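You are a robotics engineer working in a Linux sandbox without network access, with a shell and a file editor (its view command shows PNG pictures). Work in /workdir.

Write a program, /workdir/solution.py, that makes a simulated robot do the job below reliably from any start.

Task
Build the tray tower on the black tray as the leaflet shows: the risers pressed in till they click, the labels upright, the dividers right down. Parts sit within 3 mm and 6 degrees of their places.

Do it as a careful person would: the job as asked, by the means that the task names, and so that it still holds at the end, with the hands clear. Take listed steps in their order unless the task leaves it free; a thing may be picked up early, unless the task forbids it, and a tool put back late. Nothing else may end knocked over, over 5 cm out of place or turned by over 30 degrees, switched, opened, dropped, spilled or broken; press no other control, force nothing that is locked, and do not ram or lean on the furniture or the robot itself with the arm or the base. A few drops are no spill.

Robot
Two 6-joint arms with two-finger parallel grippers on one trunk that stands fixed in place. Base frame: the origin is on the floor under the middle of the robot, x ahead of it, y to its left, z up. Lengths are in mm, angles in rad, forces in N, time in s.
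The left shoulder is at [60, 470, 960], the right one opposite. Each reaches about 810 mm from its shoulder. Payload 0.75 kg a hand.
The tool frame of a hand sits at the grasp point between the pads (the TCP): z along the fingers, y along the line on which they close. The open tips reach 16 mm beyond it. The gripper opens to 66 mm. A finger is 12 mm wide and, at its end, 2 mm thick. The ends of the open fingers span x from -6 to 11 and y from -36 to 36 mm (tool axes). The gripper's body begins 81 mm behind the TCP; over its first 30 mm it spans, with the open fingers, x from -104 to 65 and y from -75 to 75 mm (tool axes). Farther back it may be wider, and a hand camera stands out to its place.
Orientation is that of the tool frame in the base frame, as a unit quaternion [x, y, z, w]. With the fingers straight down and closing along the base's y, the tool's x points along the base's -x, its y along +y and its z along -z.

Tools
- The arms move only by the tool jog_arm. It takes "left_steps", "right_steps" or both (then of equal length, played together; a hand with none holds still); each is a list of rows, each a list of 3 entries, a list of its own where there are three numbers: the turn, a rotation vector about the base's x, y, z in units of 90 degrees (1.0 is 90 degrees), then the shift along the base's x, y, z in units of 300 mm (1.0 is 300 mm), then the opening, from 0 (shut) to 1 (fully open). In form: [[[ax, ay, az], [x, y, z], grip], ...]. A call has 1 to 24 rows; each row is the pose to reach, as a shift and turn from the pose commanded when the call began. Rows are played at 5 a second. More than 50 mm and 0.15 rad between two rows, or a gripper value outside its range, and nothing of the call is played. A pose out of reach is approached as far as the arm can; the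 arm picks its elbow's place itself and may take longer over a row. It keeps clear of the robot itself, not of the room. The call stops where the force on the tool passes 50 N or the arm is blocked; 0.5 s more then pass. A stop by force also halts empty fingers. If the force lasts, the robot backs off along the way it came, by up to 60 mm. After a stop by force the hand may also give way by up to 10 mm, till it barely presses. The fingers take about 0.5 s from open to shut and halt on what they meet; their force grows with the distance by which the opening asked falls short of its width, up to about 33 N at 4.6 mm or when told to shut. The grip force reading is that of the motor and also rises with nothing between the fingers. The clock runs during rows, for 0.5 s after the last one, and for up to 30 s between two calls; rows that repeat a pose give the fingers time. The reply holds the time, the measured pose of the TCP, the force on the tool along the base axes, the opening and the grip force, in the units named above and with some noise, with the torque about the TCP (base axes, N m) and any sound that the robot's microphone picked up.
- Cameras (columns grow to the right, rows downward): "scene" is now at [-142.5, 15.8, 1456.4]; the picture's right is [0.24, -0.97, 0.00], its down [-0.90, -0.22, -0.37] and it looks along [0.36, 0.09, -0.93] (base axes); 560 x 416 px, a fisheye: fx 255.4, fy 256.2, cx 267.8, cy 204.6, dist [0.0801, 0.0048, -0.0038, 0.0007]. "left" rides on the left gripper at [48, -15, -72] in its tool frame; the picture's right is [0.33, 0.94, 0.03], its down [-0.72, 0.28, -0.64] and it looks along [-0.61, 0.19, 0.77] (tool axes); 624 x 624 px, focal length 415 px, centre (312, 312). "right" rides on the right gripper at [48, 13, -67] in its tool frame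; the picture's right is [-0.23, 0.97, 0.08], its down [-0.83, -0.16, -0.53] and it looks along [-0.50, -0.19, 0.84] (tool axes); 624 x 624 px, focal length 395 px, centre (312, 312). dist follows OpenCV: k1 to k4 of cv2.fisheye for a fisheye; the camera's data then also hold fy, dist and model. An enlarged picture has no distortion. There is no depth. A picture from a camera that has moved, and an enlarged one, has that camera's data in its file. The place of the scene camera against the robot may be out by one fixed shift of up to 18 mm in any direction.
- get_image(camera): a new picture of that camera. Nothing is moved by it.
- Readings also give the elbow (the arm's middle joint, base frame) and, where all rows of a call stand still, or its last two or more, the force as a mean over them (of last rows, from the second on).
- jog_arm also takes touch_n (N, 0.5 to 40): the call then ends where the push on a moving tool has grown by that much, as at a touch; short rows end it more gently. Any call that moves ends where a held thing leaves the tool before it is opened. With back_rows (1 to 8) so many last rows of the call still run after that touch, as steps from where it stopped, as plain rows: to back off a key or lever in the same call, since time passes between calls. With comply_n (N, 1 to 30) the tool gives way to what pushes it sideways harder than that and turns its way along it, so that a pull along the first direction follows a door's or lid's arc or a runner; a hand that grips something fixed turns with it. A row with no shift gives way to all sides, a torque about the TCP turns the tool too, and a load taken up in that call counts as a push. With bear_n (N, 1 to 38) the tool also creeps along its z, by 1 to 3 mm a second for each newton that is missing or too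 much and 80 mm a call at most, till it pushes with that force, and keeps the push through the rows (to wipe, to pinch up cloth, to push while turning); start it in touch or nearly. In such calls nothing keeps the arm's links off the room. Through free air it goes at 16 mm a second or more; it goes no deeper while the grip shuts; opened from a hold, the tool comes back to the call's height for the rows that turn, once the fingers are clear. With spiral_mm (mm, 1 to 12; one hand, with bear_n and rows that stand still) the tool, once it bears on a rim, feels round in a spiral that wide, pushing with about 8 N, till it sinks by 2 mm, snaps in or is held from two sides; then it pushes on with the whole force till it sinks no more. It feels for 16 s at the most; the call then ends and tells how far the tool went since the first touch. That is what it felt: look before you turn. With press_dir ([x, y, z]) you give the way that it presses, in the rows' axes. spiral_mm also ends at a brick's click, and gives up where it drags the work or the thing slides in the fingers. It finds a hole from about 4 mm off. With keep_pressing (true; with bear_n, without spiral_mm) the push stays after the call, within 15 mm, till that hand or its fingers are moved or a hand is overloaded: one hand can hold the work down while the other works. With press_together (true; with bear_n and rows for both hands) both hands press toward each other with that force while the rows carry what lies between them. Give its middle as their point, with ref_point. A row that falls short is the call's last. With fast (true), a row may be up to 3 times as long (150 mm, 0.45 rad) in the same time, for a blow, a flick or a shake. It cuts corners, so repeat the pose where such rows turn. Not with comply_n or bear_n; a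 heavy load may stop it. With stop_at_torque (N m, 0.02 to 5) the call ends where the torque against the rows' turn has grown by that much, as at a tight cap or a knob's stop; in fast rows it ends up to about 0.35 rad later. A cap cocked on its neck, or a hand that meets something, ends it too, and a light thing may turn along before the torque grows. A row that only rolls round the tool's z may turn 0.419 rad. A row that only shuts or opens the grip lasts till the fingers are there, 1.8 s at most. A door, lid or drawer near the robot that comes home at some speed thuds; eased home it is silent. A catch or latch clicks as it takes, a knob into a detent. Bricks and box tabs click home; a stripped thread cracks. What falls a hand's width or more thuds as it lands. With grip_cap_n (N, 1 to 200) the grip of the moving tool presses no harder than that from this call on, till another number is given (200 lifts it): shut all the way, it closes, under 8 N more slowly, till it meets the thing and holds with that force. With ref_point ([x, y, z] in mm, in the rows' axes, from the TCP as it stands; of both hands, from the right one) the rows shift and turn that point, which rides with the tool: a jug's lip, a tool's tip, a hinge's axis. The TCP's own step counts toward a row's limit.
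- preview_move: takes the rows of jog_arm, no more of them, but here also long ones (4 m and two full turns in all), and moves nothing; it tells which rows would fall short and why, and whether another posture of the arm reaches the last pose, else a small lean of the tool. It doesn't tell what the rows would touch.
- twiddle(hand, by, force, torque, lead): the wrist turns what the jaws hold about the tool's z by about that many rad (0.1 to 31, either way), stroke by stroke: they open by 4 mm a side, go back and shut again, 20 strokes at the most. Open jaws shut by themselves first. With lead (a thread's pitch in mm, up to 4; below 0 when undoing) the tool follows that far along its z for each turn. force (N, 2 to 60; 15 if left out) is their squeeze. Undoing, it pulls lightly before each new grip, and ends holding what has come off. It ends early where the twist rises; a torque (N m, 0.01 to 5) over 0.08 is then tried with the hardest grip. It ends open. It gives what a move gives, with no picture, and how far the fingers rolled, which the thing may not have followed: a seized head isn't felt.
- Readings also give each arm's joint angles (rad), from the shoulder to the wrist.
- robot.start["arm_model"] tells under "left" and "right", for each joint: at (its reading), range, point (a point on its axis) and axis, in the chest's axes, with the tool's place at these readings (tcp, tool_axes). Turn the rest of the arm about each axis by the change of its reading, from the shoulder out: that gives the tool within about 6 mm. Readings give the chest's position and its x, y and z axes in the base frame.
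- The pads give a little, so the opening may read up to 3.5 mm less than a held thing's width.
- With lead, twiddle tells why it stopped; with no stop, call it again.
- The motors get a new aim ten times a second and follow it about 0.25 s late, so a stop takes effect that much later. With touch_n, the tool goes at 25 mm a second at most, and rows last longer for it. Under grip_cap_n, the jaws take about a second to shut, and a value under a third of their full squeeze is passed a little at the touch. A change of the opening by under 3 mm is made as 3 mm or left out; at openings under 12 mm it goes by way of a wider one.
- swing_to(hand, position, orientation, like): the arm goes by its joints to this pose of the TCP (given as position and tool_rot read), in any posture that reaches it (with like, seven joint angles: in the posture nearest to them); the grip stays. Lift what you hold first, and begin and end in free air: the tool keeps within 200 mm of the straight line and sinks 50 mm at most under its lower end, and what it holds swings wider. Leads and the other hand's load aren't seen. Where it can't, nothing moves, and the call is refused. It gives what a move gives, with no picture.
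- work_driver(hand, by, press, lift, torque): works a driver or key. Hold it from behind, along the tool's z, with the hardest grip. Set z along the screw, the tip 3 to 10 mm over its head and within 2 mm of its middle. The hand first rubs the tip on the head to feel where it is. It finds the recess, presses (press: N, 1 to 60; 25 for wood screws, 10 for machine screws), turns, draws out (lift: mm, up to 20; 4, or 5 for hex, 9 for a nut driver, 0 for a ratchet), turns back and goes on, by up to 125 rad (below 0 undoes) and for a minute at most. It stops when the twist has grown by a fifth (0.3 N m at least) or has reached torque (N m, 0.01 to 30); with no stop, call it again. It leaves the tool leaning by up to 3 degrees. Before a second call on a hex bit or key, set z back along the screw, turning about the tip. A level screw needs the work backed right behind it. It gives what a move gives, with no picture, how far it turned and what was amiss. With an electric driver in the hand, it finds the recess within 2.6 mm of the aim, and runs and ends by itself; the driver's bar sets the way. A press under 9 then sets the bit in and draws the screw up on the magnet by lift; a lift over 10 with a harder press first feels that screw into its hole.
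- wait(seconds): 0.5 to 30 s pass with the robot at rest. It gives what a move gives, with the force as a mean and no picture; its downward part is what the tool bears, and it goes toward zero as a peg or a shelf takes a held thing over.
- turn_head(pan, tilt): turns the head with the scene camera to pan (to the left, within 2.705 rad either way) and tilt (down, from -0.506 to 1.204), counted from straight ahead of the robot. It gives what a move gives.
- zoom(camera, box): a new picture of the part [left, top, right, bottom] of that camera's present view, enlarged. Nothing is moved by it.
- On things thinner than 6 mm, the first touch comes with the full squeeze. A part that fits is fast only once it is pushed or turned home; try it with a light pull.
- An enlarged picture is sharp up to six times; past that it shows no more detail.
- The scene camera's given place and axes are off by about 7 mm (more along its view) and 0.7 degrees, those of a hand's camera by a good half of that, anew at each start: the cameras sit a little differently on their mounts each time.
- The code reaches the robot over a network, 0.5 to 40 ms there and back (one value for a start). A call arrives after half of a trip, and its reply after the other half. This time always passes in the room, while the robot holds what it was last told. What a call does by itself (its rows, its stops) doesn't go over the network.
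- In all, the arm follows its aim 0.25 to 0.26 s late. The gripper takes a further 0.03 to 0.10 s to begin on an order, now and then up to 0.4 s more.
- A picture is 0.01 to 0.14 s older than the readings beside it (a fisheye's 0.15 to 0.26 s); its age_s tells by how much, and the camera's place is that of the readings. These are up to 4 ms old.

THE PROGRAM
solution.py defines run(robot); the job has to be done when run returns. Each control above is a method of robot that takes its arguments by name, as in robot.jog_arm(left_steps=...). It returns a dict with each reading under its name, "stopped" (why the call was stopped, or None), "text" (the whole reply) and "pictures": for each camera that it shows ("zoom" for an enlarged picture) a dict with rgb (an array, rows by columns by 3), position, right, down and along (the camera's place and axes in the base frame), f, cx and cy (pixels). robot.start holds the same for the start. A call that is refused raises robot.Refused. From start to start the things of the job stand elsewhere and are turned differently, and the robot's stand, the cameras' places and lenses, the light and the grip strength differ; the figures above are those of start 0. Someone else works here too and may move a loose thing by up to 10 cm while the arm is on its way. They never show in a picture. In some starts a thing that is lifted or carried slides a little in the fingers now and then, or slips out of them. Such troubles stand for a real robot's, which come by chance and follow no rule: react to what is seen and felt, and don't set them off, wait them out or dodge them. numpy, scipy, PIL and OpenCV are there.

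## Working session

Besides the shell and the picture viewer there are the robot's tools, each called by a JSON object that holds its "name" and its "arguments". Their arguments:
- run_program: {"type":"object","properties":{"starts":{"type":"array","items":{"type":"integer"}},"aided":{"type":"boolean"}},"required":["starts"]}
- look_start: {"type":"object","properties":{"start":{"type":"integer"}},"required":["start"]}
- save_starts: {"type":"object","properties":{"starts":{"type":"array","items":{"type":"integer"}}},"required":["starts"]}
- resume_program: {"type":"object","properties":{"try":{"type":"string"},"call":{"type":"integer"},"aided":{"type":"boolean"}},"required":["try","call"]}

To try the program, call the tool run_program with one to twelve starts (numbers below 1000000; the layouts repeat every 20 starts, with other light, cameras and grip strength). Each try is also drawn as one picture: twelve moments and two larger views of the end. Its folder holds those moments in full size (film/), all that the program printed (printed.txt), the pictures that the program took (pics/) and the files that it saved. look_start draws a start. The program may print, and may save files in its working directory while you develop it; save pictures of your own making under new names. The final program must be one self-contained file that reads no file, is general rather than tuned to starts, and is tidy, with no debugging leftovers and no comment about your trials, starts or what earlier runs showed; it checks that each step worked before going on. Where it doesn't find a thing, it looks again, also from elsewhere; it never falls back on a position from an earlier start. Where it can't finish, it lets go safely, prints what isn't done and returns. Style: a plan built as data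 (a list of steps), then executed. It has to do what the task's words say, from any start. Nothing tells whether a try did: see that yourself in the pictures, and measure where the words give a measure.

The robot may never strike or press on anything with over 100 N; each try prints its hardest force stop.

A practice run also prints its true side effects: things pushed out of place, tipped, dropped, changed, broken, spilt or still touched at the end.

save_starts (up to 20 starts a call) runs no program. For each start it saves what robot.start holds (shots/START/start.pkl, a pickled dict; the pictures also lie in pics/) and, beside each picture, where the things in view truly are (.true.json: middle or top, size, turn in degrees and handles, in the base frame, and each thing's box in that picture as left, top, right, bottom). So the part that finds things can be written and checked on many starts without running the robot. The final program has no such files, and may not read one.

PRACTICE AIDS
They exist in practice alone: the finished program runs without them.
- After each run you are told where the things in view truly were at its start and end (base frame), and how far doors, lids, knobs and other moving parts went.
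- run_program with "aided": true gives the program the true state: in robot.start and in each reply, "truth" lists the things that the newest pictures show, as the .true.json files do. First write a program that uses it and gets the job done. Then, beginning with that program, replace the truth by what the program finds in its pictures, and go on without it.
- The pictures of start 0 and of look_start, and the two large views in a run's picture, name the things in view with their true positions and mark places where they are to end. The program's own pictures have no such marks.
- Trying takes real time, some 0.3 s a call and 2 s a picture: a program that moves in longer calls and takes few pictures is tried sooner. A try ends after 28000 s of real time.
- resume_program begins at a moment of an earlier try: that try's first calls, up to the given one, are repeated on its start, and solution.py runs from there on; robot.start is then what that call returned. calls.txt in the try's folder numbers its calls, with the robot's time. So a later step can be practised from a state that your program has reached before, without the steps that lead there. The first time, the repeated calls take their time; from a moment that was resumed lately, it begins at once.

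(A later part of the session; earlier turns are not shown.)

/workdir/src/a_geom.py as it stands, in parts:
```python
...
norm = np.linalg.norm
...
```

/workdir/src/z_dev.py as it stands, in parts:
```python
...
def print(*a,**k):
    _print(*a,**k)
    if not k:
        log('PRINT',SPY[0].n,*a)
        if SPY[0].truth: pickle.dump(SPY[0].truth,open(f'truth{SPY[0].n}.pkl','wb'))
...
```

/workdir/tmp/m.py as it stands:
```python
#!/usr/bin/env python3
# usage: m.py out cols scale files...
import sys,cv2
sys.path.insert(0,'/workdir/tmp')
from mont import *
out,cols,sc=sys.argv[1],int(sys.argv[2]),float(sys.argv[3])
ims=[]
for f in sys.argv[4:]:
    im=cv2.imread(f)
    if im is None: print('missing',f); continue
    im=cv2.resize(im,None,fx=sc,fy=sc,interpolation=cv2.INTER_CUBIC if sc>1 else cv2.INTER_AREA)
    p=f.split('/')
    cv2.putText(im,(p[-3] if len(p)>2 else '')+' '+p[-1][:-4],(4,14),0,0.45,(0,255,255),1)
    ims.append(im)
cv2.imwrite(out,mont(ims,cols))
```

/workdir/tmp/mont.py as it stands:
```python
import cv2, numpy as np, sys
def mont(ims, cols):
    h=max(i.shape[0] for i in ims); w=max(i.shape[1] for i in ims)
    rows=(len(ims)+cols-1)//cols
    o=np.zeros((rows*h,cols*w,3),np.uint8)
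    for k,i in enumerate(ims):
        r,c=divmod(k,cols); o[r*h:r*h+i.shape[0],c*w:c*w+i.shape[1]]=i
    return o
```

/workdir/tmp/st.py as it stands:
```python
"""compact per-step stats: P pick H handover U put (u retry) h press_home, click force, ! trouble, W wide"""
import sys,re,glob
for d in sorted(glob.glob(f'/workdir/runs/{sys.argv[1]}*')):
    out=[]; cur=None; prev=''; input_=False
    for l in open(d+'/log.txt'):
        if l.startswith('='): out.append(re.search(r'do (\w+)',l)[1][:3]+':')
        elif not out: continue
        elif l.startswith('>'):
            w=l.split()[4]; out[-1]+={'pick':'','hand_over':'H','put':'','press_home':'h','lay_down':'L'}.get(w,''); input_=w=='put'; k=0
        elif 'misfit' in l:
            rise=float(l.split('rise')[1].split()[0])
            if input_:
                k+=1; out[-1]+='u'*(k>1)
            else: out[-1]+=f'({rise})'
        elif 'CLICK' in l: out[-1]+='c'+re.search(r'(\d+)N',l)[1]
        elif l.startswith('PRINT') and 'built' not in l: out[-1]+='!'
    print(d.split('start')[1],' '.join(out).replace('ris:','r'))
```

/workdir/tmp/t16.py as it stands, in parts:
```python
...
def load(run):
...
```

{"name": "run_program", "arguments": {"starts": [68,71,72,77,79,65,66,75,60,69,74,76], "aided": true}}

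```text
start 68: the program ran to its end; ended at 1174 s after 789 calls; force stops 0; side effects: none; picture: runs/019_start68/film.png
truly, at the start (base frame, mm): memo tray middle [489.0, -61.0, 762.0], turned -85.0 degrees; memo tray middle [411.0, 177.0, 762.0], turned -80.0 degrees; pen tray middle [489.0, -283.0, 759.0], turned -88.0 degrees; label plate middle [354.0, 357.0, 762.0], turned 98.0 degrees; label plate middle [390.0, 363.0, 762.0], turned 98.0 degrees; long divider middle [471.0, -502.0, 762.0], turned 0.0 degrees; short divider middle [471.0, -480.0, 762.0], turned 0.0 degrees; short divider middle [471.0, -457.0, 762.0], turned 0.0 degrees; short divider middle [471.0, -524.0, 762.0], turned 0.0 degrees; tray riser middle [606.0, 425.0, 786.0], turned -129.0 degrees; tray riser middle [641.0, 412.0, 786.0], turned -22.0 degrees; tray riser middle [676.0, 399.0, 786.0], turned -98.0 degrees; tray riser middle [594.0, 392.0, 786.0], turned 70.0 degrees; tray riser middle [629.0, 379.0, 786.0], turned 70.0 degrees; tray riser middle [663.0, 366.0, 786.0], turned 100.0 degrees; tray riser middle [698.0, 353.0, 786.0], turned 70.0 degrees
truly, at the end (base frame, mm): memo tray middle [488.0, -64.0, 762.0], turned -83.0 degrees; memo tray middle [488.0, -64.0, 842.0], turned -83.0 degrees; pen tray middle [491.0, -64.0, 918.0], turned -83.0 degrees; label plate middle [381.0, -76.0, 761.0], turned -83.0 degrees; label plate middle [380.0, -77.0, 840.0], turned -84.0 degrees; long divider middle [490.0, -64.0, 920.0], turned -173.0 degrees; short divider middle [439.0, -70.0, 920.0], turned 96.0 degrees; short divider middle [491.0, -63.0, 920.0], turned -84.0 degrees; short divider middle [542.0, -57.0, 920.0], turned -84.0 degrees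; tray riser middle [579.0, -142.0, 879.0], turned -122.0 degrees; tray riser middle [402.0, 15.0, 879.0], turned -152.0 degrees; tray riser middle [559.0, 33.0, 879.0], turned 45.0 degrees; tray riser middle [403.0, 15.0, 799.0], turned 20.0 degrees; tray riser middle [423.0, -160.0, 799.0], turned -42.0 degrees; tray riser middle [422.0, -160.0, 879.0], turned 3.0 degrees; tray riser middle [559.0, 33.0, 799.0], turned 50.0 degrees
The tower is built.
calls 789 real 2688

start 71: the program ran to its end; ended at 1124 s after 767 calls; force stops 0; side effects: none; picture: runs/019_start71/film.png
truly, at the start (base frame, mm): memo tray middle [457.0, -61.0, 766.0], turned -97.0 degrees; memo tray middle [462.0, 178.0, 766.0], turned -88.0 degrees; pen tray middle [410.0, -286.0, 762.0], turned -89.0 degrees; label plate middle [316.0, 348.0, 766.0], turned -109.0 degrees; label plate middle [352.0, 336.0, 766.0], turned -109.0 degrees; long divider middle [566.0, -421.0, 760.0], turned 10.0 degrees; short divider middle [578.0, -460.0, 766.0], turned 4.0 degrees; short divider middle [580.0, -482.0, 766.0], turned 4.0 degrees; short divider middle [581.0, -505.0, 766.0], turned 4.0 degrees; tray riser middle [476.0, 349.0, 790.0], turned 124.0 degrees; tray riser middle [508.0, 370.0, 790.0], turned -148.0 degrees; tray riser middle [539.0, 391.0, 790.0], turned -63.0 degrees; tray riser middle [571.0, 413.0, 790.0], turned -59.0 degrees; tray riser middle [497.0, 319.0, 790.0], turned 124.0 degrees; tray riser middle [528.0, 340.0, 790.0], turned 124.0 degrees; tray riser middle [559.0, 361.0, 790.0], turned 124.0 degrees
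truly, at the end (base frame, mm): memo tray middle [457.0, -61.0, 766.0], turned -98.0 degrees; memo tray middle [457.0, -61.0, 847.0], turned -98.0 degrees; pen tray middle [460.0, -62.0, 925.0], turned -98.0 degrees; label plate middle [347.0, -46.0, 764.0], turned 82.0 degrees; label plate middle [347.0, -46.0, 846.0], turned 82.0 degrees; long divider middle [459.0, -61.0, 927.0], turned 172.0 degrees; short divider middle [406.0, -55.0, 927.0], turned 82.0 degrees; short divider middle [459.0, -62.0, 927.0], turned 82.0 degrees; short divider middle [513.0, -68.0, 927.0], turned 82.0 degrees; tray riser middle [392.0, 39.0, 803.0], turned 88.0 degrees; tray riser middle [368.0, -140.0, 885.0], turned 42.0 degrees; tray riser middle [392.0, 38.0, 885.0], turned -117.0 degrees; tray riser middle [552.0, 17.0, 803.0], turned -138.0 degrees; tray riser middle [368.0, -139.0, 803.0], turned -16.0 degrees; tray riser middle [528.0, -161.0, 885.0], turned 72.0 degrees; tray riser middle [552.0, 17.0, 885.0], turned 11.0 degrees
The tower is built.
calls 767 real 2619

start 72: the program ran to its end; ended at 1155 s after 811 calls; force stops 0; side effects: none; picture: runs/019_start72/film.png
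truly, at the start (base frame, mm): memo tray middle [492.0, -5.0, 761.0], turned -91.0 degrees; memo tray middle [470.0, 246.0, 761.0], turned -78.0 degrees; pen tray middle [471.0, -260.0, 757.0], turned -99.0 degrees; label plate middle [396.0, 437.0, 761.0], turned -100.0 degrees; label plate middle [437.0, 430.0, 761.0], turned 80.0 degrees; long divider middle [517.0, -450.0, 761.0], turned 176.0 degrees; short divider middle [519.0, -425.0, 761.0], turned 176.0 degrees; short divider middle [516.0, -474.0, 761.0], turned -4.0 degrees; short divider middle [514.0, -499.0, 761.0], turned -4.0 degrees; tray riser middle [577.0, 439.0, 788.0], turned 37.0 degrees; tray riser middle [618.0, 440.0, 788.0], turned 61.0 degrees; tray riser middle [659.0, 440.0, 788.0], turned -140.0 degrees; tray riser middle [699.0, 461.0, 787.0], turned 130.0 degrees; tray riser middle [577.0, 400.0, 788.0], turned 107.0 degrees; tray riser middle [618.0, 401.0, 788.0], turned 91.0 degrees; tray riser middle [659.0, 401.0, 788.0], turned 91.0 degrees
truly, at the end (base frame, mm): memo tray middle [492.0, -3.0, 761.0], turned -91.0 degrees; memo tray middle [492.0, -3.0, 850.0], turned -91.0 degrees; pen tray middle [495.0, -3.0, 934.0], turned -92.0 degrees; label plate middle [372.0, 0.0, 759.0], turned 89.0 degrees; label plate middle [372.0, 0.0, 848.0], turned -92.0 degrees; long divider middle [495.0, -3.0, 936.0], turned 178.0 degrees; short divider middle [496.0, -3.0, 936.0], turned -92.0 degrees; short divider middle [553.0, -4.0, 936.0], turned 88.0 degrees; short divider middle [438.0, -2.0, 936.0], turned -92.0 degrees; tray riser middle [410.0, 97.0, 891.0], turned 14.0 degrees; tray riser middle [580.0, -102.0, 891.0], turned 1.0 degrees; tray riser middle [406.0,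 -98.0, 891.0], turned -2.0 degrees; tray riser middle [585.0, 92.0, 891.0], turned 29.0 degrees; oblong stamp middle [392.0, 737.0, 772.0], turned -61.0 degrees; round stamp middle [384.0, 839.0, 772.0], turned -30.0 degrees; round stamp middle [428.0, 647.0, 772.0], turned -83.0 degrees
The tower is built.
calls 811 real 2719

start 77: the program ran to its end; ended at 1105 s after 770 calls; force stops 0; side effects: none; picture: runs/019_start77/film.png
truly, at the start (base frame, mm): memo tray middle [416.0, 32.0, 768.0], turned -93.0 degrees; memo tray middle [396.0, -211.0, 768.0], turned 85.0 degrees; pen tray middle [504.0, 273.0, 764.0], turned 99.0 degrees; label plate middle [478.0, 467.0, 768.0], turned 110.0 degrees; label plate middle [442.0, 454.0, 768.0], turned 110.0 degrees; long divider middle [408.0, -347.0, 768.0], turned -12.0 degrees; short divider middle [404.0, -369.0, 768.0], turned -12.0 degrees; short divider middle [399.0, -392.0, 768.0], turned -12.0 degrees; short divider middle [394.0, -414.0, 768.0], turned -12.0 degrees; tray riser middle [581.0, 450.0, 792.0], turned 12.0 degrees; tray riser middle [619.0, 448.0, 792.0], turned 30.0 degrees; tray riser middle [658.0, 446.0, 792.0], turned 68.0 degrees; tray riser middle [685.0, 462.0, 792.0], turned 141.0 degrees; tray riser middle [579.0, 414.0, 792.0], turned -110.0 degrees; tray riser middle [617.0, 412.0, 792.0], turned 87.0 degrees; tray riser middle [656.0, 410.0, 792.0], turned 157.0 degrees
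truly, at the end (base frame, mm): memo tray middle [416.0, 31.0, 768.0], turned -92.0 degrees; memo tray middle [415.0, 31.0, 850.0], turned -92.0 degrees; pen tray middle [418.0, 30.0, 929.0], turned 88.0 degrees; label plate middle [304.0, 35.0, 766.0], turned 88.0 degrees; label plate middle [304.0, 35.0, 848.0], turned 88.0 degrees; long divider middle [418.0, 30.0, 931.0], turned 178.0 degrees; short divider middle [472.0, 29.0, 931.0], turned -92.0 degrees; short divider middle [364.0, 32.0, 931.0], turned -92.0 degrees; short divider middle [418.0, 30.0, 931.0], turned -92.0 degrees; tray riser middle [334.0, -57.0, 805.0], turned -29.0 degrees; tray riser middle [497.0, -63.0, 888.0], turned 82.0 degrees; tray riser middle [497.0, -62.0, 805.0], turned 74.0 degrees; tray riser middle [341.0, 124.0, 805.0], turned -148.0 degrees; tray riser middle [503.0, 118.0, 888.0], turned 49.0 degrees; tray riser middle [334.0, -57.0, 888.0], turned 96.0 degrees; tray riser middle [340.0, 124.0, 888.0], turned 117.0 degrees
The tower is built.
calls 770 real 2540

start 79: the program ran to its end; ended at 1561 s after 997 calls; force stops 0; side effects: none; picture: runs/019_start79/film.png
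truly, at the start (base frame, mm): memo tray middle [575.0, -43.0, 776.0], turned -79.0 degrees; memo tray middle [530.0, 178.0, 776.0], turned -73.0 degrees; pen tray middle [557.0, -277.0, 772.0], turned -74.0 degrees; label plate middle [324.0, 329.0, 776.0], turned -95.0 degrees; label plate middle [362.0, 325.0, 776.0], turned -95.0 degrees; long divider middle [691.0, -407.0, 776.0], turned 177.0 degrees; short divider middle [689.0, -431.0, 776.0], turned 177.0 degrees; short divider middle [688.0, -454.0, 776.0], turned 177.0 degrees; short divider middle [687.0, -477.0, 776.0], turned 177.0 degrees; tray riser middle [439.0, 375.0, 801.0], turned 170.0 degrees; tray riser middle [478.0, 378.0, 801.0], turned -155.0 degrees; tray riser middle [516.0, 382.0, 801.0], turned 158.0 degrees; tray riser middle [555.0, 385.0, 801.0], turned 50.0 degrees; tray riser middle [415.0, 346.0, 801.0], turned 105.0 degrees; tray riser middle [481.0, 342.0, 801.0], turned -73.0 degrees; tray riser middle [520.0, 345.0, 801.0], turned 88.0 degrees
truly, at the end (base frame, mm): memo tray middle [548.0, -46.0, 776.0], turned -59.0 degrees; memo tray middle [548.0, -46.0, 860.0], turned -58.0 degrees; pen tray middle [551.0, -45.0, 940.0], turned -58.0 degrees; label plate middle [451.0, -105.0, 774.0], turned 122.0 degrees; label plate middle [451.0, -106.0, 858.0], turned 121.0 degrees; long divider middle [551.0, -45.0, 942.0], turned -148.0 degrees; short divider middle [598.0, -17.0, 942.0], turned -59.0 degrees; short divider middle [551.0, -46.0, 942.0], turned -58.0 degrees; short divider middle [505.0, -74.0, 942.0], turned -58.0 degrees; tray riser middle [528.0, -166.0, 898.0], turned 113.0 degrees; tray riser middle [528.0, -166.0, 815.0], turned 99.0 degrees; tray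 riser middle [432.0, -9.0, 898.0], turned -68.0 degrees; round stamp middle [242.0, 756.0, 788.0], turned -49.0 degrees; oblong stamp middle [218.0, 645.0, 788.0], turned -41.0 degrees; oblong stamp middle [303.0, 772.0, 788.0], turned -127.0 degrees; round stamp middle [279.0, 614.0, 788.0], turned -50.0 degrees
The tower is built.
calls 997 real 3148

start 65: the simulator could not run this start; take another

start 66: the program ran to its end; ended at 1092 s after 790 calls; force stops 0; side effects: none; picture: runs/019_start66/film.png
truly, at the start (base frame, mm): memo tray middle [373.0, -68.0, 767.0], turned -94.0 degrees; memo tray middle [370.0, -311.0, 767.0], turned 78.0 degrees; pen tray middle [464.0, 160.0, 763.0], turned 73.0 degrees; label plate middle [375.0, 368.0, 767.0], turned 58.0 degrees; label plate middle [341.0, 390.0, 767.0], turned 58.0 degrees; long divider middle [387.0, -467.0, 767.0], turned -15.0 degrees; short divider middle [381.0, -490.0, 767.0], turned -15.0 degrees; short divider middle [375.0, -514.0, 767.0], turned -15.0 degrees; short divider middle [369.0, -537.0, 767.0], turned -15.0 degrees; tray riser middle [558.0, 374.0, 792.0], turned -117.0 degrees; tray riser middle [625.0, 365.0, 793.0], turned 70.0 degrees; tray riser middle [665.0, 359.0, 793.0], turned -166.0 degrees; tray riser middle [705.0, 353.0, 793.0], turned -104.0 degrees; tray riser middle [579.0, 333.0, 793.0], turned -165.0 degrees; tray riser middle [619.0, 327.0, 793.0], turned 81.0 degrees; tray riser middle [659.0, 321.0, 793.0], turned 108.0 degrees
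truly, at the end (base frame, mm): memo tray middle [372.0, -65.0, 767.0], turned -94.0 degrees; memo tray middle [372.0, -65.0, 854.0], turned -95.0 degrees; pen tray middle [376.0, -66.0, 937.0], turned 85.0 degrees; label plate middle [255.0, -56.0, 765.0], turned -94.0 degrees; label plate middle [255.0, -56.0, 852.0], turned 85.0 degrees; long divider middle [375.0, -66.0, 939.0], turned -5.0 degrees; short divider middle [319.0, -61.0, 939.0], turned 85.0 degrees; short divider middle [432.0, -71.0, 939.0], turned -95.0 degrees; short divider middle [375.0, -65.0, 939.0], turned 85.0 degrees; tray riser middle [454.0, -168.0, 894.0], turned -39.0 degrees; tray riser middle [469.0, 23.0, 894.0], turned 75.0 degrees; oblong stamp middle [342.0, 656.0, 778.0], turned -51.0 degrees; round stamp middle [367.0, 765.0, 778.0], turned -63.0 degrees; round stamp middle [390.0, 613.0, 778.0], turned -94.0 degrees; oblong stamp middle [339.0, 550.0, 778.0], turned -134.0 degrees; round stamp middle [476.0, 684.0, 778.0], turned -69.0 degrees
The tower is built.
calls 790 real 2540

start 75: the program ran to its end; ended at 1096 s after 827 calls; force stops 0; side effects: none; picture: runs/019_start75/film.png
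truly, at the start (base frame, mm): memo tray middle [377.0, -5.0, 763.0], turned -104.0 degrees; memo tray middle [442.0, 236.0, 763.0], turned -98.0 degrees; pen tray middle [349.0, -232.0, 759.0], turned -95.0 degrees; label plate middle [462.0, 452.0, 763.0], turned 130.0 degrees; label plate middle [490.0, 476.0, 763.0], turned 130.0 degrees; long divider middle [399.0, -364.0, 757.0], turned 164.0 degrees; short divider middle [391.0, -405.0, 763.0], turned 165.0 degrees; short divider middle [385.0, -426.0, 763.0], turned 165.0 degrees; short divider middle [379.0, -448.0, 763.0], turned 165.0 degrees; tray riser middle [555.0, 391.0, 786.0], turned -14.0 degrees; tray riser middle [592.0, 392.0, 786.0], turned -97.0 degrees; tray riser middle [629.0, 393.0, 786.0], turned 30.0 degrees; tray riser middle [666.0, 394.0, 786.0], turned 91.0 degrees; tray riser middle [555.0, 356.0, 786.0], turned 91.0 degrees; tray riser middle [592.0, 357.0, 786.0], turned 91.0 degrees; tray riser middle [630.0, 358.0, 786.0], turned 91.0 degrees
truly, at the end (base frame, mm): memo tray middle [376.0, -5.0, 763.0], turned -104.0 degrees; memo tray middle [376.0, -5.0, 842.0], turned -104.0 degrees; pen tray middle [379.0, -5.0, 918.0], turned -104.0 degrees; label plate middle [271.0, 20.0, 761.0], turned 76.0 degrees; label plate middle [271.0, 20.0, 840.0], turned 76.0 degrees; long divider middle [379.0, -5.0, 920.0], turned -14.0 degrees; short divider middle [328.0, 7.0, 920.0], turned -104.0 degrees; short divider middle [378.0, -6.0, 920.0], turned 76.0 degrees; short divider middle [429.0, -17.0, 920.0], turned 76.0 degrees; tray riser middle [436.0, -109.0, 799.0], turned 20.0 degrees; tray riser middle [435.0, -109.0, 879.0], turned -25.0 degrees; oblong stamp middle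 [400.0, 737.0, 775.0], turned -58.0 degrees; round stamp middle [431.0, 674.0, 775.0], turned -70.0 degrees; oblong stamp middle [430.0, 561.0, 775.0], turned -58.0 degrees; round stamp middle [485.0, 734.0, 775.0], turned -74.0 degrees; round stamp middle [477.0, 581.0, 775.0], turned -151.0 degrees
The tower is built.
calls 827 real 2611

start 60: the simulator could not run this start; take another

start 69: the simulator could not run this start; take another

start 74: the program ran to its end; ended at 861 s after 234 calls; force stops 0; side effects: none; picture: runs/019_start74/film.png
truly, at the start (base frame, mm): memo tray middle [447.0, 15.0, 775.0], turned -81.0 degrees; memo tray middle [507.0, 258.0, 775.0], turned -82.0 degrees; pen tray middle [484.0, -232.0, 771.0], turned -84.0 degrees; label plate middle [361.0, 456.0, 775.0], turned 118.0 degrees; label plate middle [397.0, 475.0, 775.0], turned 118.0 degrees; long divider middle [656.0, -377.0, 775.0], turned -174.0 degrees; short divider middle [660.0, -425.0, 775.0], turned 6.0 degrees; short divider middle [658.0, -401.0, 775.0], turned 6.0 degrees; short divider middle [653.0, -353.0, 775.0], turned -174.0 degrees; tray riser middle [478.0, 459.0, 800.0], turned 97.0 degrees; tray riser middle [518.0, 464.0, 800.0], turned 32.0 degrees; tray riser middle [558.0, 469.0, 800.0], turned -82.0 degrees; tray riser middle [598.0, 473.0, 800.0], turned -93.0 degrees; tray riser middle [483.0, 421.0, 800.0], turned 97.0 degrees; tray riser middle [523.0, 426.0, 800.0], turned 157.0 degrees; tray riser middle [563.0, 431.0, 800.0], turned -146.0 degrees
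truly, at the end (base frame, mm): memo tray middle [447.0, 15.0, 775.0], turned -81.0 degrees; memo tray middle [507.0, 258.0, 775.0], turned -82.0 degrees; pen tray middle [484.0, -232.0, 771.0], turned -84.0 degrees; label plate middle [361.0, 456.0, 775.0], turned 118.0 degrees; label plate middle [397.0, 475.0, 775.0], turned 118.0 degrees; long divider middle [656.0, -377.0, 775.0], turned -174.0 degrees; short divider middle [660.0, -425.0, 775.0], turned 6.0 degrees; short divider middle [658.0, -401.0, 775.0], turned 6.0 degrees; short divider middle [653.0, -353.0, 775.0], turned -174.0 degrees; tray riser middle [478.0, 459.0, 800.0], turned 97.0 degrees; tray riser middle [518.0, 464.0, 800.0], turned 32.0 degrees; tray riser middle [558.0, 469.0, 800.0], turned -82.0 degrees; tray riser middle [598.0, 473.0, 800.0], turned -93.0 degrees; tray riser middle [483.0, 421.0, 800.0], turned 97.0 degrees; tray riser middle [523.0, 426.0, 800.0], turned 157.0 degrees; tray riser middle [563.0, 431.0, 800.0], turned -146.0 degrees
Looking again, as no grasp takes the green label to its place.
Looking again, as no grasp takes the green label to its place.
Looking again, as no grasp takes the green label to its place.
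Looking again, as no grasp takes the green label to its place.
Looking again, as no grasp takes the green label to its place.
Looking again, as no grasp takes the green label to its place.
Looking again, as no grasp takes the green label to its place.
Looking again, as no grasp takes the green label to its place.
Giving up, as the green label could not be fitted.
Not fitted: blue tray, pen tray, long divider, short divider, short divider, short divider, green label, red label, riser, riser, riser, riser, riser, riser, riser, riser.
calls 234 real 1823

start 76: the simulator could not run this start; take another
```

```bash
cd /workdir; cp -r src bak/src_019; ls runs | grep 019; python tmp/st.py 019; head -60 runs/019_start74/log.txt | cut -c1-170
```

```text
019_start60
019_start65
019_start66
019_start68
019_start69
019_start71
019_start72
019_start74
019_start75
019_start76
019_start77
019_start79
60 
65 
66 gre:(1.1)h(0.7) rc26(-0.1) rc24(0.1) rc20(0.0) rc25(0.2) blu:(0.7) red:(0.7) rc23(-0.1) rc21(-0.1) rc23(0.1) rc27(0.4) pen:(0.3) lon:(-0.2) sho:(0.4) sho:(0.6) sho:(0.6)
68 gre:(0.9) rHc15(-0.3) rc17(0.1) r(4.6)hc15(0.3) rc13(0.0) blu:(0.4) red:(0.7) rHc19(-0.1) rc15(-0.0) rc9(-0.2) rc18(0.3) pen:(0.5) lon:(0.1) sho:(0.6) sho:(0.5) sho:(0.6)
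69 
71 red:(0.5) rHc10(0.0) r(1.4)hc7(0.1) rc16(0.2) rc5(-0.0) blu:(0.8) gre:(0.8) rHc9(-0.0) rc9(-0.1) rc10(0.1) rc8(-0.4) pen:(0.3) lon:(-0.0) sho:(0.4) sho:(0.5) sho:(0.2)
72 gre:(0.5) rHc21(-0.1) rc21(0.0) rc17(0.2) rc17(0.0) blu:(0.2) red:(0.6) rc25(-0.3) rc21(0.0) rc24(0.2) rc20(-0.1) pen:(0.7) lon:Hu(0.3) sho:(0.5) sho:(0.6) sho:(0.8)
74 gre:!!!!!!!!!!
75 gre:(0.3) rc18(0.3) rc16(-0.0) rc14(0.0) ruc9(-0.0) blu:(0.2) red:(0.9) rc11(-0.0) rc12(-0.2) rc17(0.4) rc6(0.1) pen:(0.3) lon:(21.0)h(23.4)h(23.9)h(-0.1) sho:(0.7) sho:(0.4) sho:(0.6)
76 
77 gre:(0.4) rc9(-0.1) rc10(-0.0) rc7(0.2) r(2.8)hc12(0.8) blu:(1.2)h(0.1) red:(0.4) rc11(-0.1) rc7(-0.1) rc3(0.9) rc14(0.2) pen:(1.2)h(0.2) lon:(0.2) sho:(0.6) sho:(0.6) sho:(0.5)
79 bla:(0.0)(0.0) red:u(1.0)h(0.9) rHc21(-0.4) rc18(0.3) rHc12(0.2) rc11(0.7) blu:H(0.9) gre:u(0.5) rHc17(-0.1) rc25(0.1) rHc22(-0.0) rc17(0.1) pen:(-0.1) lon:(0.6) sho:H(0.6) sho:H(0.6) sho:H(0.5)
   ! 4 7.6 jog_arm None ['right hand out of reach, approached as far as the arm can: row 1 (row 1: the arm is stretched; short by 38.0 mm and 0.035 rad)']
    find blue tray True [528. 255. 770.] lean 0 5.1s
    find black tray False [-4.  0. 20.] lean 0 17.6s
    find pen tray False [ 0.  0. 16.] lean 0 19.3s
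    find long divider False [ 0.  0. 14.] lean 0 5.6s
    find short divider False [ 0.  0. 14.] lean 0 3.0s
    find short divider False [ 0.  0. 14.] lean 0 0.4s
    find short divider False [ 0.  0. 14.] lean 0 0.5s
    find green label True [380. 454. 771.] lean 0 0.4s
    find red label True [415. 474. 770.] lean 0 0.4s
    find rack True [558. 446. 763.] lean 0 0.8s
    find riser True [502. 420. 796.] lean 0 2.6s
    find riser True [497. 458. 796.] lean 0 0.0s
    find riser True [542. 425. 796.] lean 0 0.0s
    find riser True [537. 463. 796.] lean 0 0.0s
    find riser True [582. 430. 796.] lean 0 0.0s
    find riser True [577. 468. 796.] lean 0 0.0s
    find riser True [622. 435. 797.] lean 0 0.0s
    find riser True [617. 473. 797.] lean 0 0.0s
    find black tray False [-4.  0. 20.] lean 0 10.0s
    find pen tray False [ 0.  0. 16.] lean 0 20.4s
    find long divider False [ 0.  0. 14.] lean 0 2.2s
    find short divider False [ 0.  0. 14.] lean 0 1.3s
    find short divider False [ 0.  0. 14.] lean 0 1.3s
    find short divider False [ 0.  0. 14.] lean 0 1.2s
    find black tray False [-4.  0. 20.] lean 0 634.2s
    find pen tray False [ 0.  0. 16.] lean 0 27.5s
    find long divider False [ 0.  0. 14.] lean 0 6.1s
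    find short divider False [ 0.  0. 14.] lean 0 4.3s
    find short divider False [ 0.  0. 14.] lean 0 1.2s
    find short divider False [ 0.  0. 14.] lean 0 1.2s
    find black tray False [-4.  0. 20.] lean 0 23.2s
    find pen tray False [ 0.  0. 16.] lean 0 16.8s
    find long divider False [ 0.  0. 14.] lean 0 1.3s
    find short divider False [ 0.  0. 14.] lean 0 1.5s
    find short divider False [ 0.  0. 14.] lean 0 1.0s
    find short divider False [ 0.  0. 14.] lean 0 1.3s
    find black tray True [ 470. -224.  772.] lean 0 13.6s
    find pen tray False [ 0.  0. 16.] lean 0 16.8s
    find long divider False [ 0.  0. 14.] lean 0 4.2s
    find short divider False [ 0.  0. 14.] lean 0 0.7s
    find short divider False [ 0.  0. 14.] lean 0 0.5s
    find short divider False [ 0.  0. 14.] lean 0 0.5s
    find pen tray False [ 0.  0. 16.] lean 0 8.1s
    find long divider False [ 0.  0. 14.] lean 0 0.7s
    find short divider False [ 0.  0. 14.] lean 0 0.5s
    find short divider False [ 0.  0. 14.] lean 0 0.5s
    find short divider False [ 0.  0. 14.] lean 0 0.5s
> 56 119.8 r915 calibrate right
    grip 25 w 25.3 0.1
    grip 66.0 w 65.9 0.0
   L001 62 |x|=2.1 bla:1891/0.38  FAILED 0.3s
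   L002 64 |x|=2.0 bla:2218/0.37  FAILED 0.3s
   L003 66 |x|=1.7 bla:1506/0.35  FAILED 0.8s
   L004 68 |x|=2.1 bla:1727/0.42  FAILED 1.0s
   L005 70 |x|=2.4 bla:2255/0.50   1.0s
> 70 184.5 r946 calibrate left
    grip 25 w 24.8 0.1
    grip 66.0 w 65.9 0.0
   L006 77 |x|=2.3 blu:1970/0.96   0.2s
```

```bash
cd /workdir && head -14 runs/019_start74/calls.txt | cut -c1-260; ls runs/019_start74/pics | head -8; python tmp/m.py /tmp/v.png 3 0.8 $(ls runs/019_start74/pics/*.png | head -3) runs/019_start74/film/$(ls runs/019_start74/film | head -1); for s in 60 65 69 76; do wc -l runs/019_start$s/log.txt; tail -2 runs/019_start$s/log.txt | cut -c1-200; done; free -g
```

```text
1 1.6 s jog_arm
2 5.0 s jog_arm
3 6.7 s jog_arm
4 7.6 s jog_arm
5 10.1 s jog_arm
6 11.3 s turn_head
7 11.3 s get_image
8 11.3 s zoom
9 11.4 s zoom
10 11.4 s zoom
11 13.2 s zoom
12 17.6 s zoom
13 19.0 s zoom
14 19.6 s zoom
000_left.json
000_left.png
000_right.json
000_right.png
000_scene.json
000_scene.png
008_scene.json
008_scene.png
1 runs/019_start60/log.txt
    find blue tray True [605. 341. 764.] lean 0 13.4s
1 runs/019_start65/log.txt
    find blue tray True [ 467. -198.  765.] lean 0 13.4s
5 runs/019_start69/log.txt
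    find pen tray False [ 0.  0. 16.] lean 0 36.5s
    find long divider False [ 0.  0. 14.] lean 0 13.1s
10 runs/019_start76/log.txt
    find green label True [296. 444. 768.] lean 0 5.0s
    find red label True [323. 472. 768.] lean 0 2.8s
               total        used        free      shared  buff/cache   available
Mem:               3           0           3           0           0           3
Swap:              0           0           0
```

View /tmp/v.png

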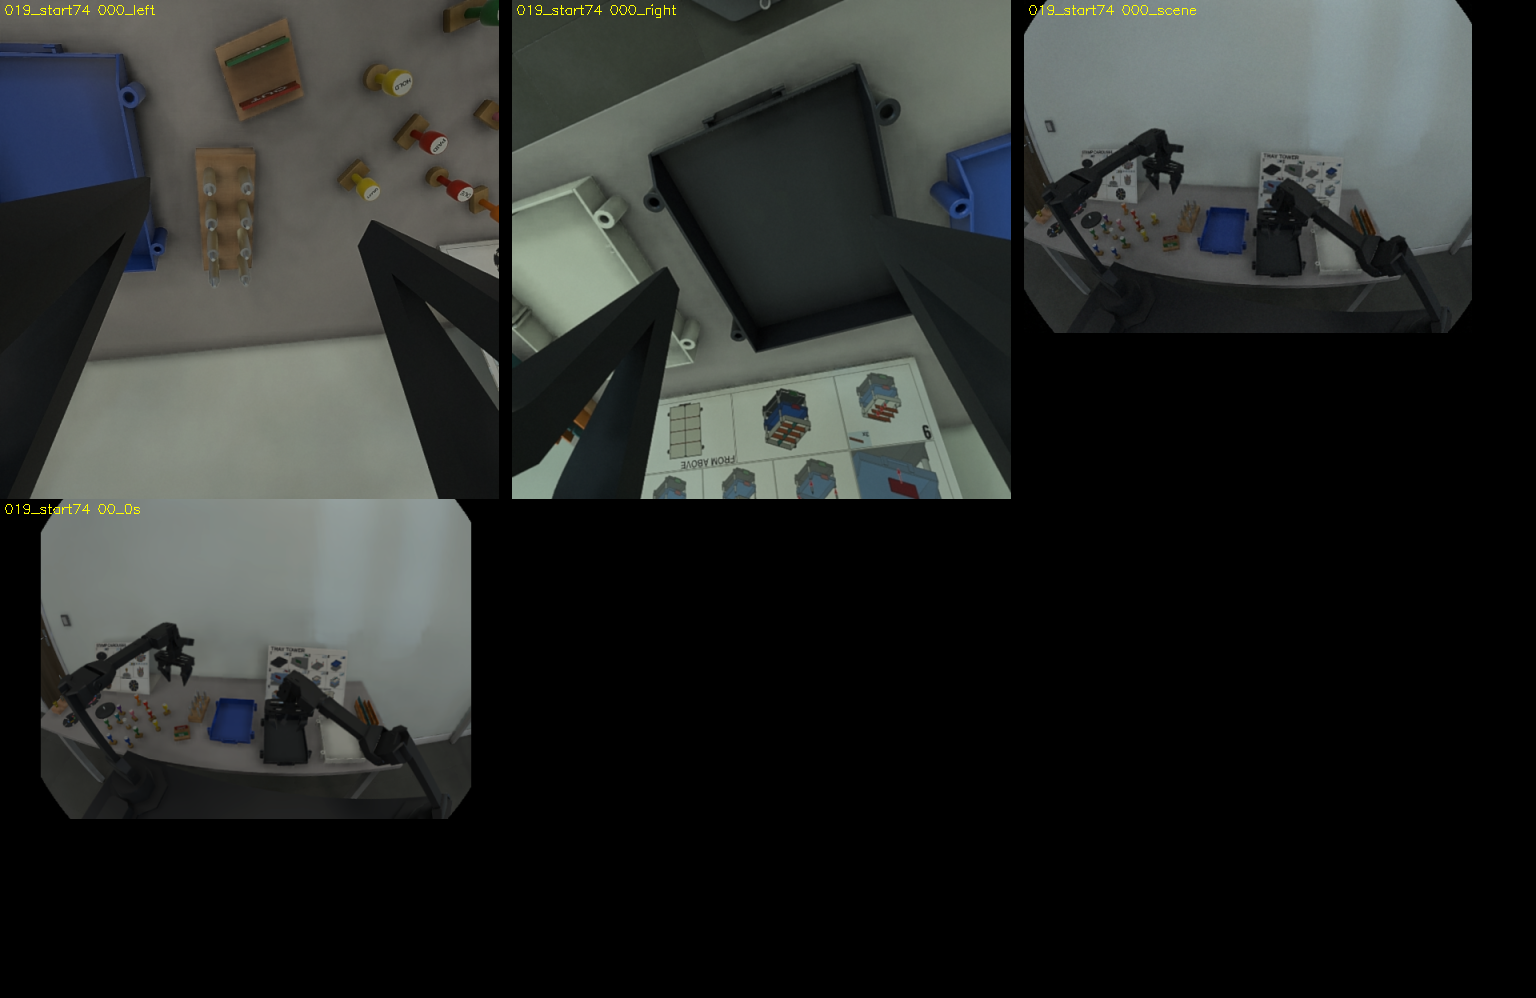

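```bash
cd /workdir && python tmp/m.py /tmp/v.png 3 0.8 runs/019_start74/pics/008_scene.png runs/019_start74/pics/009_zoom.png runs/019_start74/pics/011_zoom.png runs/019_start69/pics/00[78]_scene.png $(ls runs/019_start69/pics/*zoom.png | sed -n '1p;3p'); cat runs/019_start69/log.txt; dmesg 2>/dev/null | tail -5
```

```text
missing runs/019_start69/pics/00[78]_scene.png
   ! 4 7.9 jog_arm None ['right hand out of reach, approached as far as the arm can: row 1 (row 1: joint 5 at its end (1 is at the shoulder); short by 36.0 mm and 0.035 rad)']
    find blue tray True [431. 167. 771.] lean 0 8.7s
    find black tray False [-4.  0. 20.] lean 0 29.0s
    find pen tray False [ 0.  0. 16.] lean 0 36.5s
    find long divider False [ 0.  0. 14.] lean 0 13.1s[ WARN:0@0.039] global loadsave.cpp:275 findDecoder imread_('runs/019_start69/pics/00[78]_scene.png'): can't open/read file: check file path/integrity
```

View /tmp/v.png

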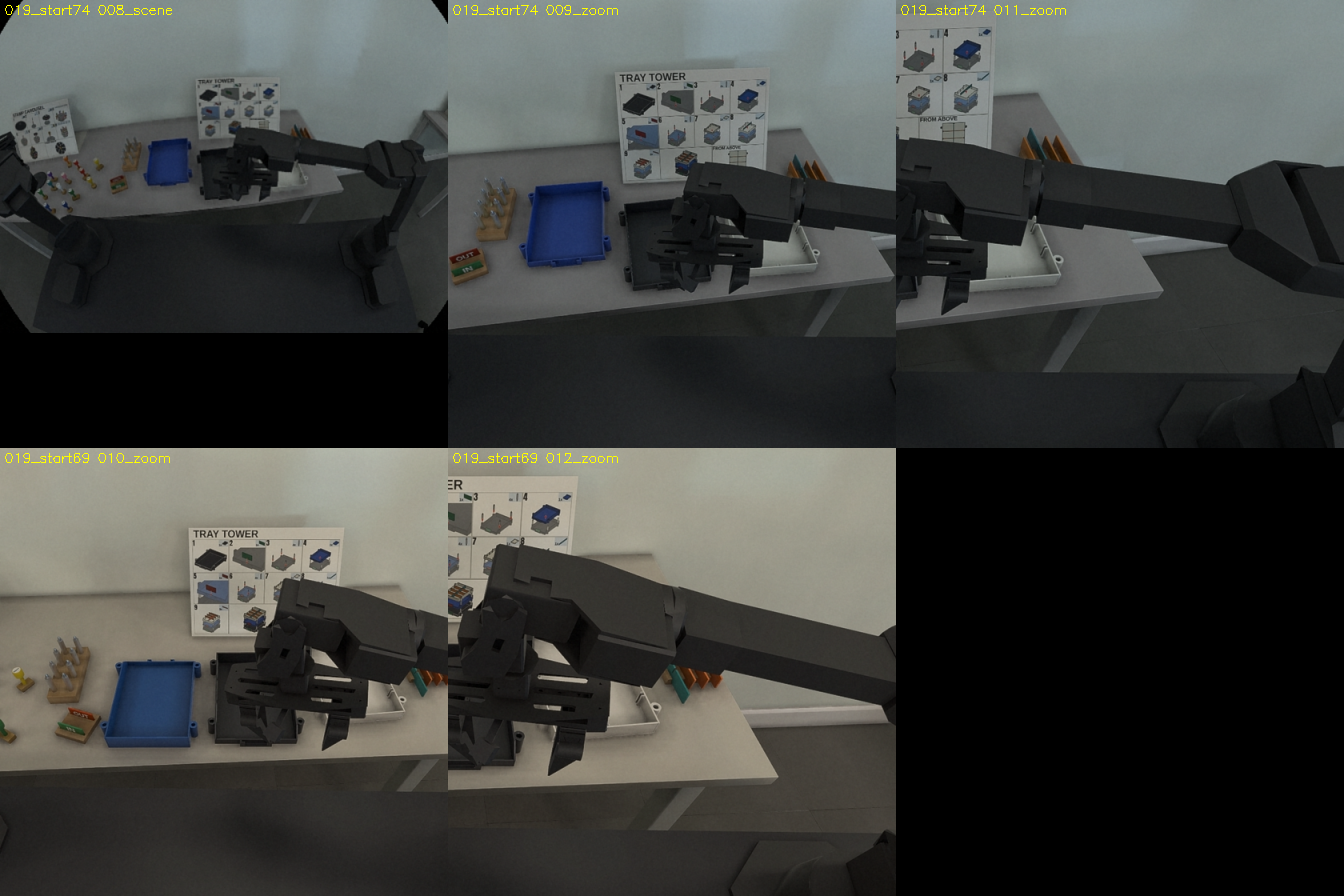

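```bash
cd /workdir && python - <<'EOF'
import pickle,numpy as np,glob
np.set_printoptions(precision=2,suppress=True,linewidth=200)
M=pickle.load(open('runs/019_start74/moves.pkl','rb'))
for m in M[:7]: print(m['n'],m['h'],m['rows'],'q0',m['q0'],'a0',m['a0'],'a1',m['a1'],'q1',m['q1'],'qr',m['qr'])
for n in range(20):
    s=pickle.load(open(f'shots/{n}/start.pkl','rb'))
    print(n,np.array(s['left_position']).round(),np.array(s['left_joint angles'])[[0,1,3,4,5,6]],np.array(s['right_position']).round(),np.array(s['right_joint angles'])[[0,1,3,4,5,6]])
print(s['arm_model']['right']['range'])
EOF
grep -h "out of reach" runs/01[6789]*/log.txt | cut -c1-200 | head -20
```

```text
1 left 5 q0 [-0.13 -0.05  1.63 -0.    1.57 -0.13] a0 [-0.13 -0.05  1.63 -0.    1.57 -0.13] a1 [-0.13 -0.01  1.36 -0.    1.81 -0.13] q1 [-0.13 -0.01  1.38 -0.    1.8  -0.13] qr [-0.13 -0.01  1.37 -0.    1.8  -0.13]
2 left 14 q0 [-0.13 -0.01  1.38 -0.    1.8  -0.13] a0 [-0.13 -0.    1.37 -0.    1.81 -0.13] a1 [ 1.1  -0.44  1.93 -0.06  1.35  0.21] q1 [ 1.11 -0.44  1.91 -0.07  1.37  0.22] qr [ 1.11 -0.44  1.91 -0.07  1.37  0.22]
3 right 6 q0 [ 1.02  0.92  0.41 -0.    1.83  1.02] a0 [ 1.02  0.92  0.41 -0.    1.83  1.02] a1 [ 1.02  0.91  0.19 -0.    2.04  1.02] q1 [ 1.02  0.89  0.26 -0.    2.    1.02] qr [1.02 0.9  0.26 0.   2.   1.02]
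5 right 33 q0 [ 1.02  0.89  0.26 -0.    2.    1.02] a0 [ 1.02  0.88  0.25 -0.    2.01  1.02] a1 [-1.1  -0.44  1.93  0.06  1.35 -0.21] q1 [ 1.3   0.33  1.31 -0.04  1.6   1.51] qr [ 1.3   0.34  1.31 -0.04  1.61  1.51]
57 right 11 q0 [ 1.3   0.33  1.31 -0.04  1.6   1.51] a0 [ 1.3   0.32  1.32 -0.04  1.6   1.51] a1 [ 0.54  0.16  1.73  0.    1.25 -0.  ] q1 [ 0.53  0.17  1.71  0.03  1.29 -0.02] qr [ 0.53  0.17  1.71  0.03  1.28 -0.02]
58 right 3 q0 [ 0.53  0.17  1.71  0.03  1.29 -0.02] a0 [ 0.52  0.16  1.71  0.03  1.28 -0.02] a1 [ 0.52  0.16  1.71  0.03  1.28 -0.02] q1 [ 0.53  0.17  1.71  0.03  1.28 -0.02] qr [ 0.53  0.17  1.71  0.03  1.28 -0.02]
60 right 3 q0 [ 0.53  0.17  1.71  0.03  1.28 -0.02] a0 [ 0.52  0.16  1.71  0.03  1.28 -0.02] a1 [ 0.52  0.16  1.71  0.03  1.28 -0.02] q1 [ 0.53  0.17  1.71  0.03  1.28 -0.02] qr [ 0.53  0.17  1.71  0.03  1.28 -0.02]
0 [377. 438. 986.] [ 0.1  -0.09  1.93  0.    1.32  0.1 ] [352.  11. 959.] [1.03 0.91 0.46 0.   1.79 1.02]
1 [ 406.  271. 1014.] [0.52 0.15 1.53 0.   1.47 0.52] [ 349.  -49. 1014.] [0.97 0.59 0.85 0.   1.72 0.96]
2 [ 414.  319. 1049.] [ 0.41  0.09  1.49 -0.    1.57  0.4 ] [ 286.  -32. 1045.] [1.09 0.52 0.87 0.   1.77 1.09]
3 [ 426.  357. 1050.] [ 0.3   0.09  1.49 -0.    1.57  0.3 ] [ 284.  -46. 1040.] [1.08 0.46 0.99 0.   1.71 1.08]
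4 [ 315.  728. 1048.] [-0.79  0.03  1.57 -0.    1.57 -0.79] [ 265. -115. 1073.] [1.05 0.19 1.28 0.   1.69 1.04]
5 [ 384.  429. 1052.] [ 0.13 -0.1   1.71 -0.    1.54  0.13] [352.  10. 964.] [1.02 0.91 0.45 0.   1.81 1.02]
6 [ 384.  292. 1059.] [0.5  0.04 1.52 0.   1.59 0.5 ] [346. -60. 958.] [0.96 0.54 1.13 0.   1.49 0.95]
7 [308. 734. 994.] [-0.82  0.05  1.73 -0.    1.39 -0.81] [ 340.  -93. 1003.] [0.93 0.41 1.2  0.   1.55 0.93]
8 [258. 772. 974.] [-0.99  0.06  1.78 -0.    1.32 -0.99] [ 349.  -49. 1003.] [0.97 0.58 0.9  0.   1.67 0.96]
9 [ 429.  417. 1062.] [0.14 0.06 1.5  0.   1.61 0.14] [352. -14. 959.] [1.   0.73 0.78 0.   1.64 1.  ]
10 [ 390.  426. 1063.] [ 0.13 -0.08  1.65  0.    1.58  0.13] [287.  16. 959.] [1.13 0.71 0.83 0.   1.62 1.13]
11 [ 379.  350. 1001.] [ 0.36 -0.03  1.81 -0.    1.38  0.36] [345. -68. 996.] [0.95 0.5  1.06 0.   1.6  0.95]
12 [ 415.  339. 1047.] [ 0.35  0.07  1.53 -0.    1.56  0.35] [ 285.  -38. 1065.] [1.09 0.51 0.81 0.   1.83 1.08]
13 [ 346.  302. 1013.] [ 0.53 -0.07  1.81  0.    1.42  0.53] [ 285.  -38. 1042.] [1.09 0.49 0.93 0.   1.74 1.08]
14 [ 337.  338. 1080.] [ 0.44 -0.16  1.69  0.    1.63  0.44] [352. -21. 966.] [0.99 0.7  0.81 0.   1.64 0.99]
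15 [ 354.  340. 1012.] [ 0.41 -0.1   1.85  0.    1.41  0.41] [352.   2. 954.] [1.02 0.83 0.63 0.   1.7  1.01]
16 [204. 798. 999.] [-1.16  0.03  1.74  0.    1.39 -1.15] [352.  11. 966.] [1.02 0.93 0.4  0.   1.84 1.02]
17 [ 212.  797. 1004.] [-1.14  0.03  1.73  0.    1.4  -1.13] [352.  11. 959.] [1.02 0.91 0.46 0.   1.79 1.02]
18 [399. 357. 991.] [ 0.32  0.03  1.77 -0.    1.36  0.32] [ 288.   -8. 1040.] [1.11 0.65 0.67 0.   1.85 1.11]
19 [ 398.  336. 1065.] [0.38 0.02 1.53 0.   1.61 0.38] [350. -36. 968.] [0.98 0.63 0.93 0.   1.59 0.98]
[[-3.05433, 3.05433], [-1.81514, 1.22173], [0.0, 0.0], [0.03491, 3.10669], [-3.05433, 3.05433], [-1.8326, 2.19911], [-3.05433, 3.05433]]
   ! 369 488.2 jog_arm None ['left hand out of reach, approached as far as the arm can: row 14 (row 14: the arm is stretched; short by 6.0 mm and 0.017 rad)']
   ! 971 1244.0 jog_arm None ['right hand out of reach, approached as far as the arm can: row 22 (row 22: the arm is stretched; short by 6.0 mm and 0.017 rad)']
   ! 972 1244.9 jog_arm None ['right hand out of reach, approached as far as the arm can: row 2 (row 2: the arm is stretched; short by 12.0 mm and 0.035 rad)']
   ! 6 8.4 jog_arm None ['right hand out of reach, approached as far as the arm can: row 1 (row 1: the arm is stretched; short by 37.0 mm and 0.035 rad)']
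   ! 796 1103.5 jog_arm None ['left hand out of reach, approached as far as the arm can: row 24 (row 24: the arm is stretched; short by 6.0 mm and 0.122 rad)']
   ! 797 1104.7 jog_arm None ['left hand out of reach, approached as far as the arm can: row 3 (row 3: the arm is stretched; short by 6.0 mm and 0.122 rad)']
   ! 255 566.5 jog_arm None ['left hand out of reach, approached as far as the arm can: row 6 (row 6: joint 2 at its end (1 is at the shoulder); short by 7.0 mm and 0.052 rad)']
   ! 258 567.8 jog_arm None ['left hand out of reach, approached as far as the arm can: row 2 (row 2: joint 2 at its end (1 is at the shoulder); short by 7.0 mm and 0.017 rad)']
   ! 259 568.7 jog_arm None ['left hand out of reach, approached as far as the arm can: row 2 (row 2: joint 2 at its end (1 is at the shoulder); short by 8.0 mm and 0.017 rad)']
   ! 260 569.5 jog_arm None ['left hand out of reach, approached as far as the arm can: row 1 (row 1: joint 2 at its end (1 is at the shoulder); short by 5.0 mm and 0.017 rad)']
   ! 261 570.2 jog_arm None ['left hand out of reach, approached as far as the arm can: row 1 (row 1: joint 2 at its end (1 is at the shoulder); short by 5.0 mm and 0.0 rad)']
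   ! 583 770.6 jog_arm None ['right hand out of reach, approached as far as the arm can: row 4 (row 4: joint 2 at its end (1 is at the shoulder); short by 4.0 mm and 0.017 rad)']
   ! 586 771.5 jog_arm None ['right hand out of reach, approached as far as the arm can: row 1 (row 1: joint 2 at its end (1 is at the shoulder); short by 5.0 mm and 0.017 rad)']
   ! 587 772.2 jog_arm None ['right hand out of reach, approached as far as the arm can: row 1 (row 1: joint 2 at its end (1 is at the shoulder); short by 6.0 mm and 0.017 rad)']
   ! 588 773.0 jog_arm None ['right hand out of reach, approached as far as the arm can: row 1 (row 1: joint 2 at its end (1 is at the shoulder); short by 5.0 mm and 0.017 rad)']
   ! 589 773.7 jog_arm None ['right hand out of reach, approached as far as the arm can: row 1 (row 1: joint 2 at its end (1 is at the shoulder); short by 6.0 mm and 0.017 rad)']
   ! 3 7.3 jog_arm None ['right hand out of reach, approached as far as the arm can: row 5 (row 5: joint 5 at its end (1 is at the shoulder); short by 5.0 mm and 0.0 rad)']
   ! 4 7.9 jog_arm None ['right hand out of reach, approached as far as the arm can: row 1 (row 1: joint 5 at its end (1 is at the shoulder); short by 36.0 mm and 0.035 rad)']
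   ! 603 931.7 jog_arm None ['right hand out of reach, approached as far as the arm can: row 5 (row 5: the arm is stretched; short by 10.0 mm and 0.052 rad)']
   ! 4 7.6 jog_arm None ['right hand out of reach, approached as far as the arm can: row 1 (row 1: the arm is stretched; short by 38.0 mm and 0.035 rad)']
```

```bash
cd /workdir && python - <<'EOF'
import pickle,numpy as np,glob
np.set_printoptions(precision=2,suppress=True,linewidth=200)
A=[]
for f in glob.glob('runs/01[789]*/moves.pkl'):
    for m in pickle.load(open(f,'rb')): A.append((np.linalg.norm(m['q1']-m['a1']),f[5:17],m))
A.sort(key=lambda a:-a[0]); print(len(A),np.percentile([a[0] for a in A],[50,90,99,99.9]))
for d,f,m in A[:10]: print(round(d,2),f,m['n'],m['rows'],m['a1'],m['q1']-m['a1'])
a=np.array([m['a1'] for _,_,m in A]); print(a.min(0),a.max(0)); print(np.sort(a[:,2])[:20],np.sort(a[:,1])[-20:],np.sort(a[:,4])[-10:],np.sort(a[:,4])[:10])
EOF
export OMP_NUM_THREADS=1 OPENBLAS_NUM_THREADS=1; cat >> tmp/smoke.py <<'EOF'
import resource; print('peak MB',resource.getrusage(resource.RUSAGE_SELF).ru_maxrss//1024,file=sys.stderr)
EOF
python tmp/smoke.py 3 2>&1 | tail -4; python -c "
import resource,cv2,numpy,scipy.spatial,scipy.sparse.csgraph; print(resource.getrusage(resource.RUSAGE_SELF).ru_maxrss//1024)"
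```

```text
10868 [0.02 0.05 0.14 0.41]
3.49 017_start50/ 7 36 [-1.1  -0.44  1.93  0.06  1.35 -0.21] [ 2.68  0.7  -0.49 -0.08  0.22  2.06]
3.13 019_start74/ 5 33 [-1.1  -0.44  1.93  0.06  1.35 -0.21] [ 2.41  0.78 -0.62 -0.1   0.25  1.72]
0.88 017_start44/ 369 21 [-0.95  0.73  0.97  0.39  1.18 -1.21] [ 0.    0.17 -0.67 -0.    0.48  0.24]
0.77 018_start43/ 797 32 [-0.85  0.78  0.62  0.05  1.61  2.43] [ 0.04  0.22 -0.34 -0.07  0.26 -0.59]
0.69 019_start71/ 603 37 [ 0.93  0.74  0.74 -0.39  1.49 -2.08] [-0.02  0.01 -0.49  0.01  0.46 -0.11]
0.61 017_start47/ 972 34 [0.36 0.77 0.65 0.34 1.53 2.19] [-0.1  -0.01 -0.35 -0.04  0.44 -0.2 ]
0.5 018_start57/ 583 8 [ 0.72  1.45  0.19 -0.75  1.62  2.54] [-0.02 -0.24  0.38  0.07 -0.2   0.1 ]
0.5 018_start57/ 589 5 [ 0.71  1.47  0.19 -0.73  1.6   2.53] [-0.01 -0.25  0.37  0.04 -0.18  0.1 ]
0.5 018_start57/ 588 5 [ 0.71  1.47  0.19 -0.73  1.6   2.53] [-0.01 -0.25  0.37  0.04 -0.18  0.1 ]
0.49 018_start57/ 586 5 [ 0.71  1.47  0.19 -0.73  1.6   2.54] [-0.01 -0.25  0.37  0.05 -0.18  0.09]
[-1.28 -0.56  0.19 -2.99  0.21 -2.85] [1.28 1.47 2.54 2.94 2.28 2.87]
[0.19 0.19 0.19 0.19 0.19 0.19 0.19 0.19 0.19 0.19 0.19 0.19 0.19 0.19 0.19 0.19 0.3  0.33 0.46 0.47] [1.23 1.23 1.24 1.24 1.24 1.24 1.24 1.25 1.26 1.27 1.29 1.29 1.29 1.29 1.33 1.45 1.47 1.47 1.47 1.47] [2.03 2.03 2.04 2.1  2.13 2.16 2.17 2.21 2.27 2.28] [0.21 0.21 0.21 0.21 0.22 0.24 0.24 0.25 0.26 0.26]
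jogs 312
peak MB 420
The tower is built.
calls 335 real 36
81
```

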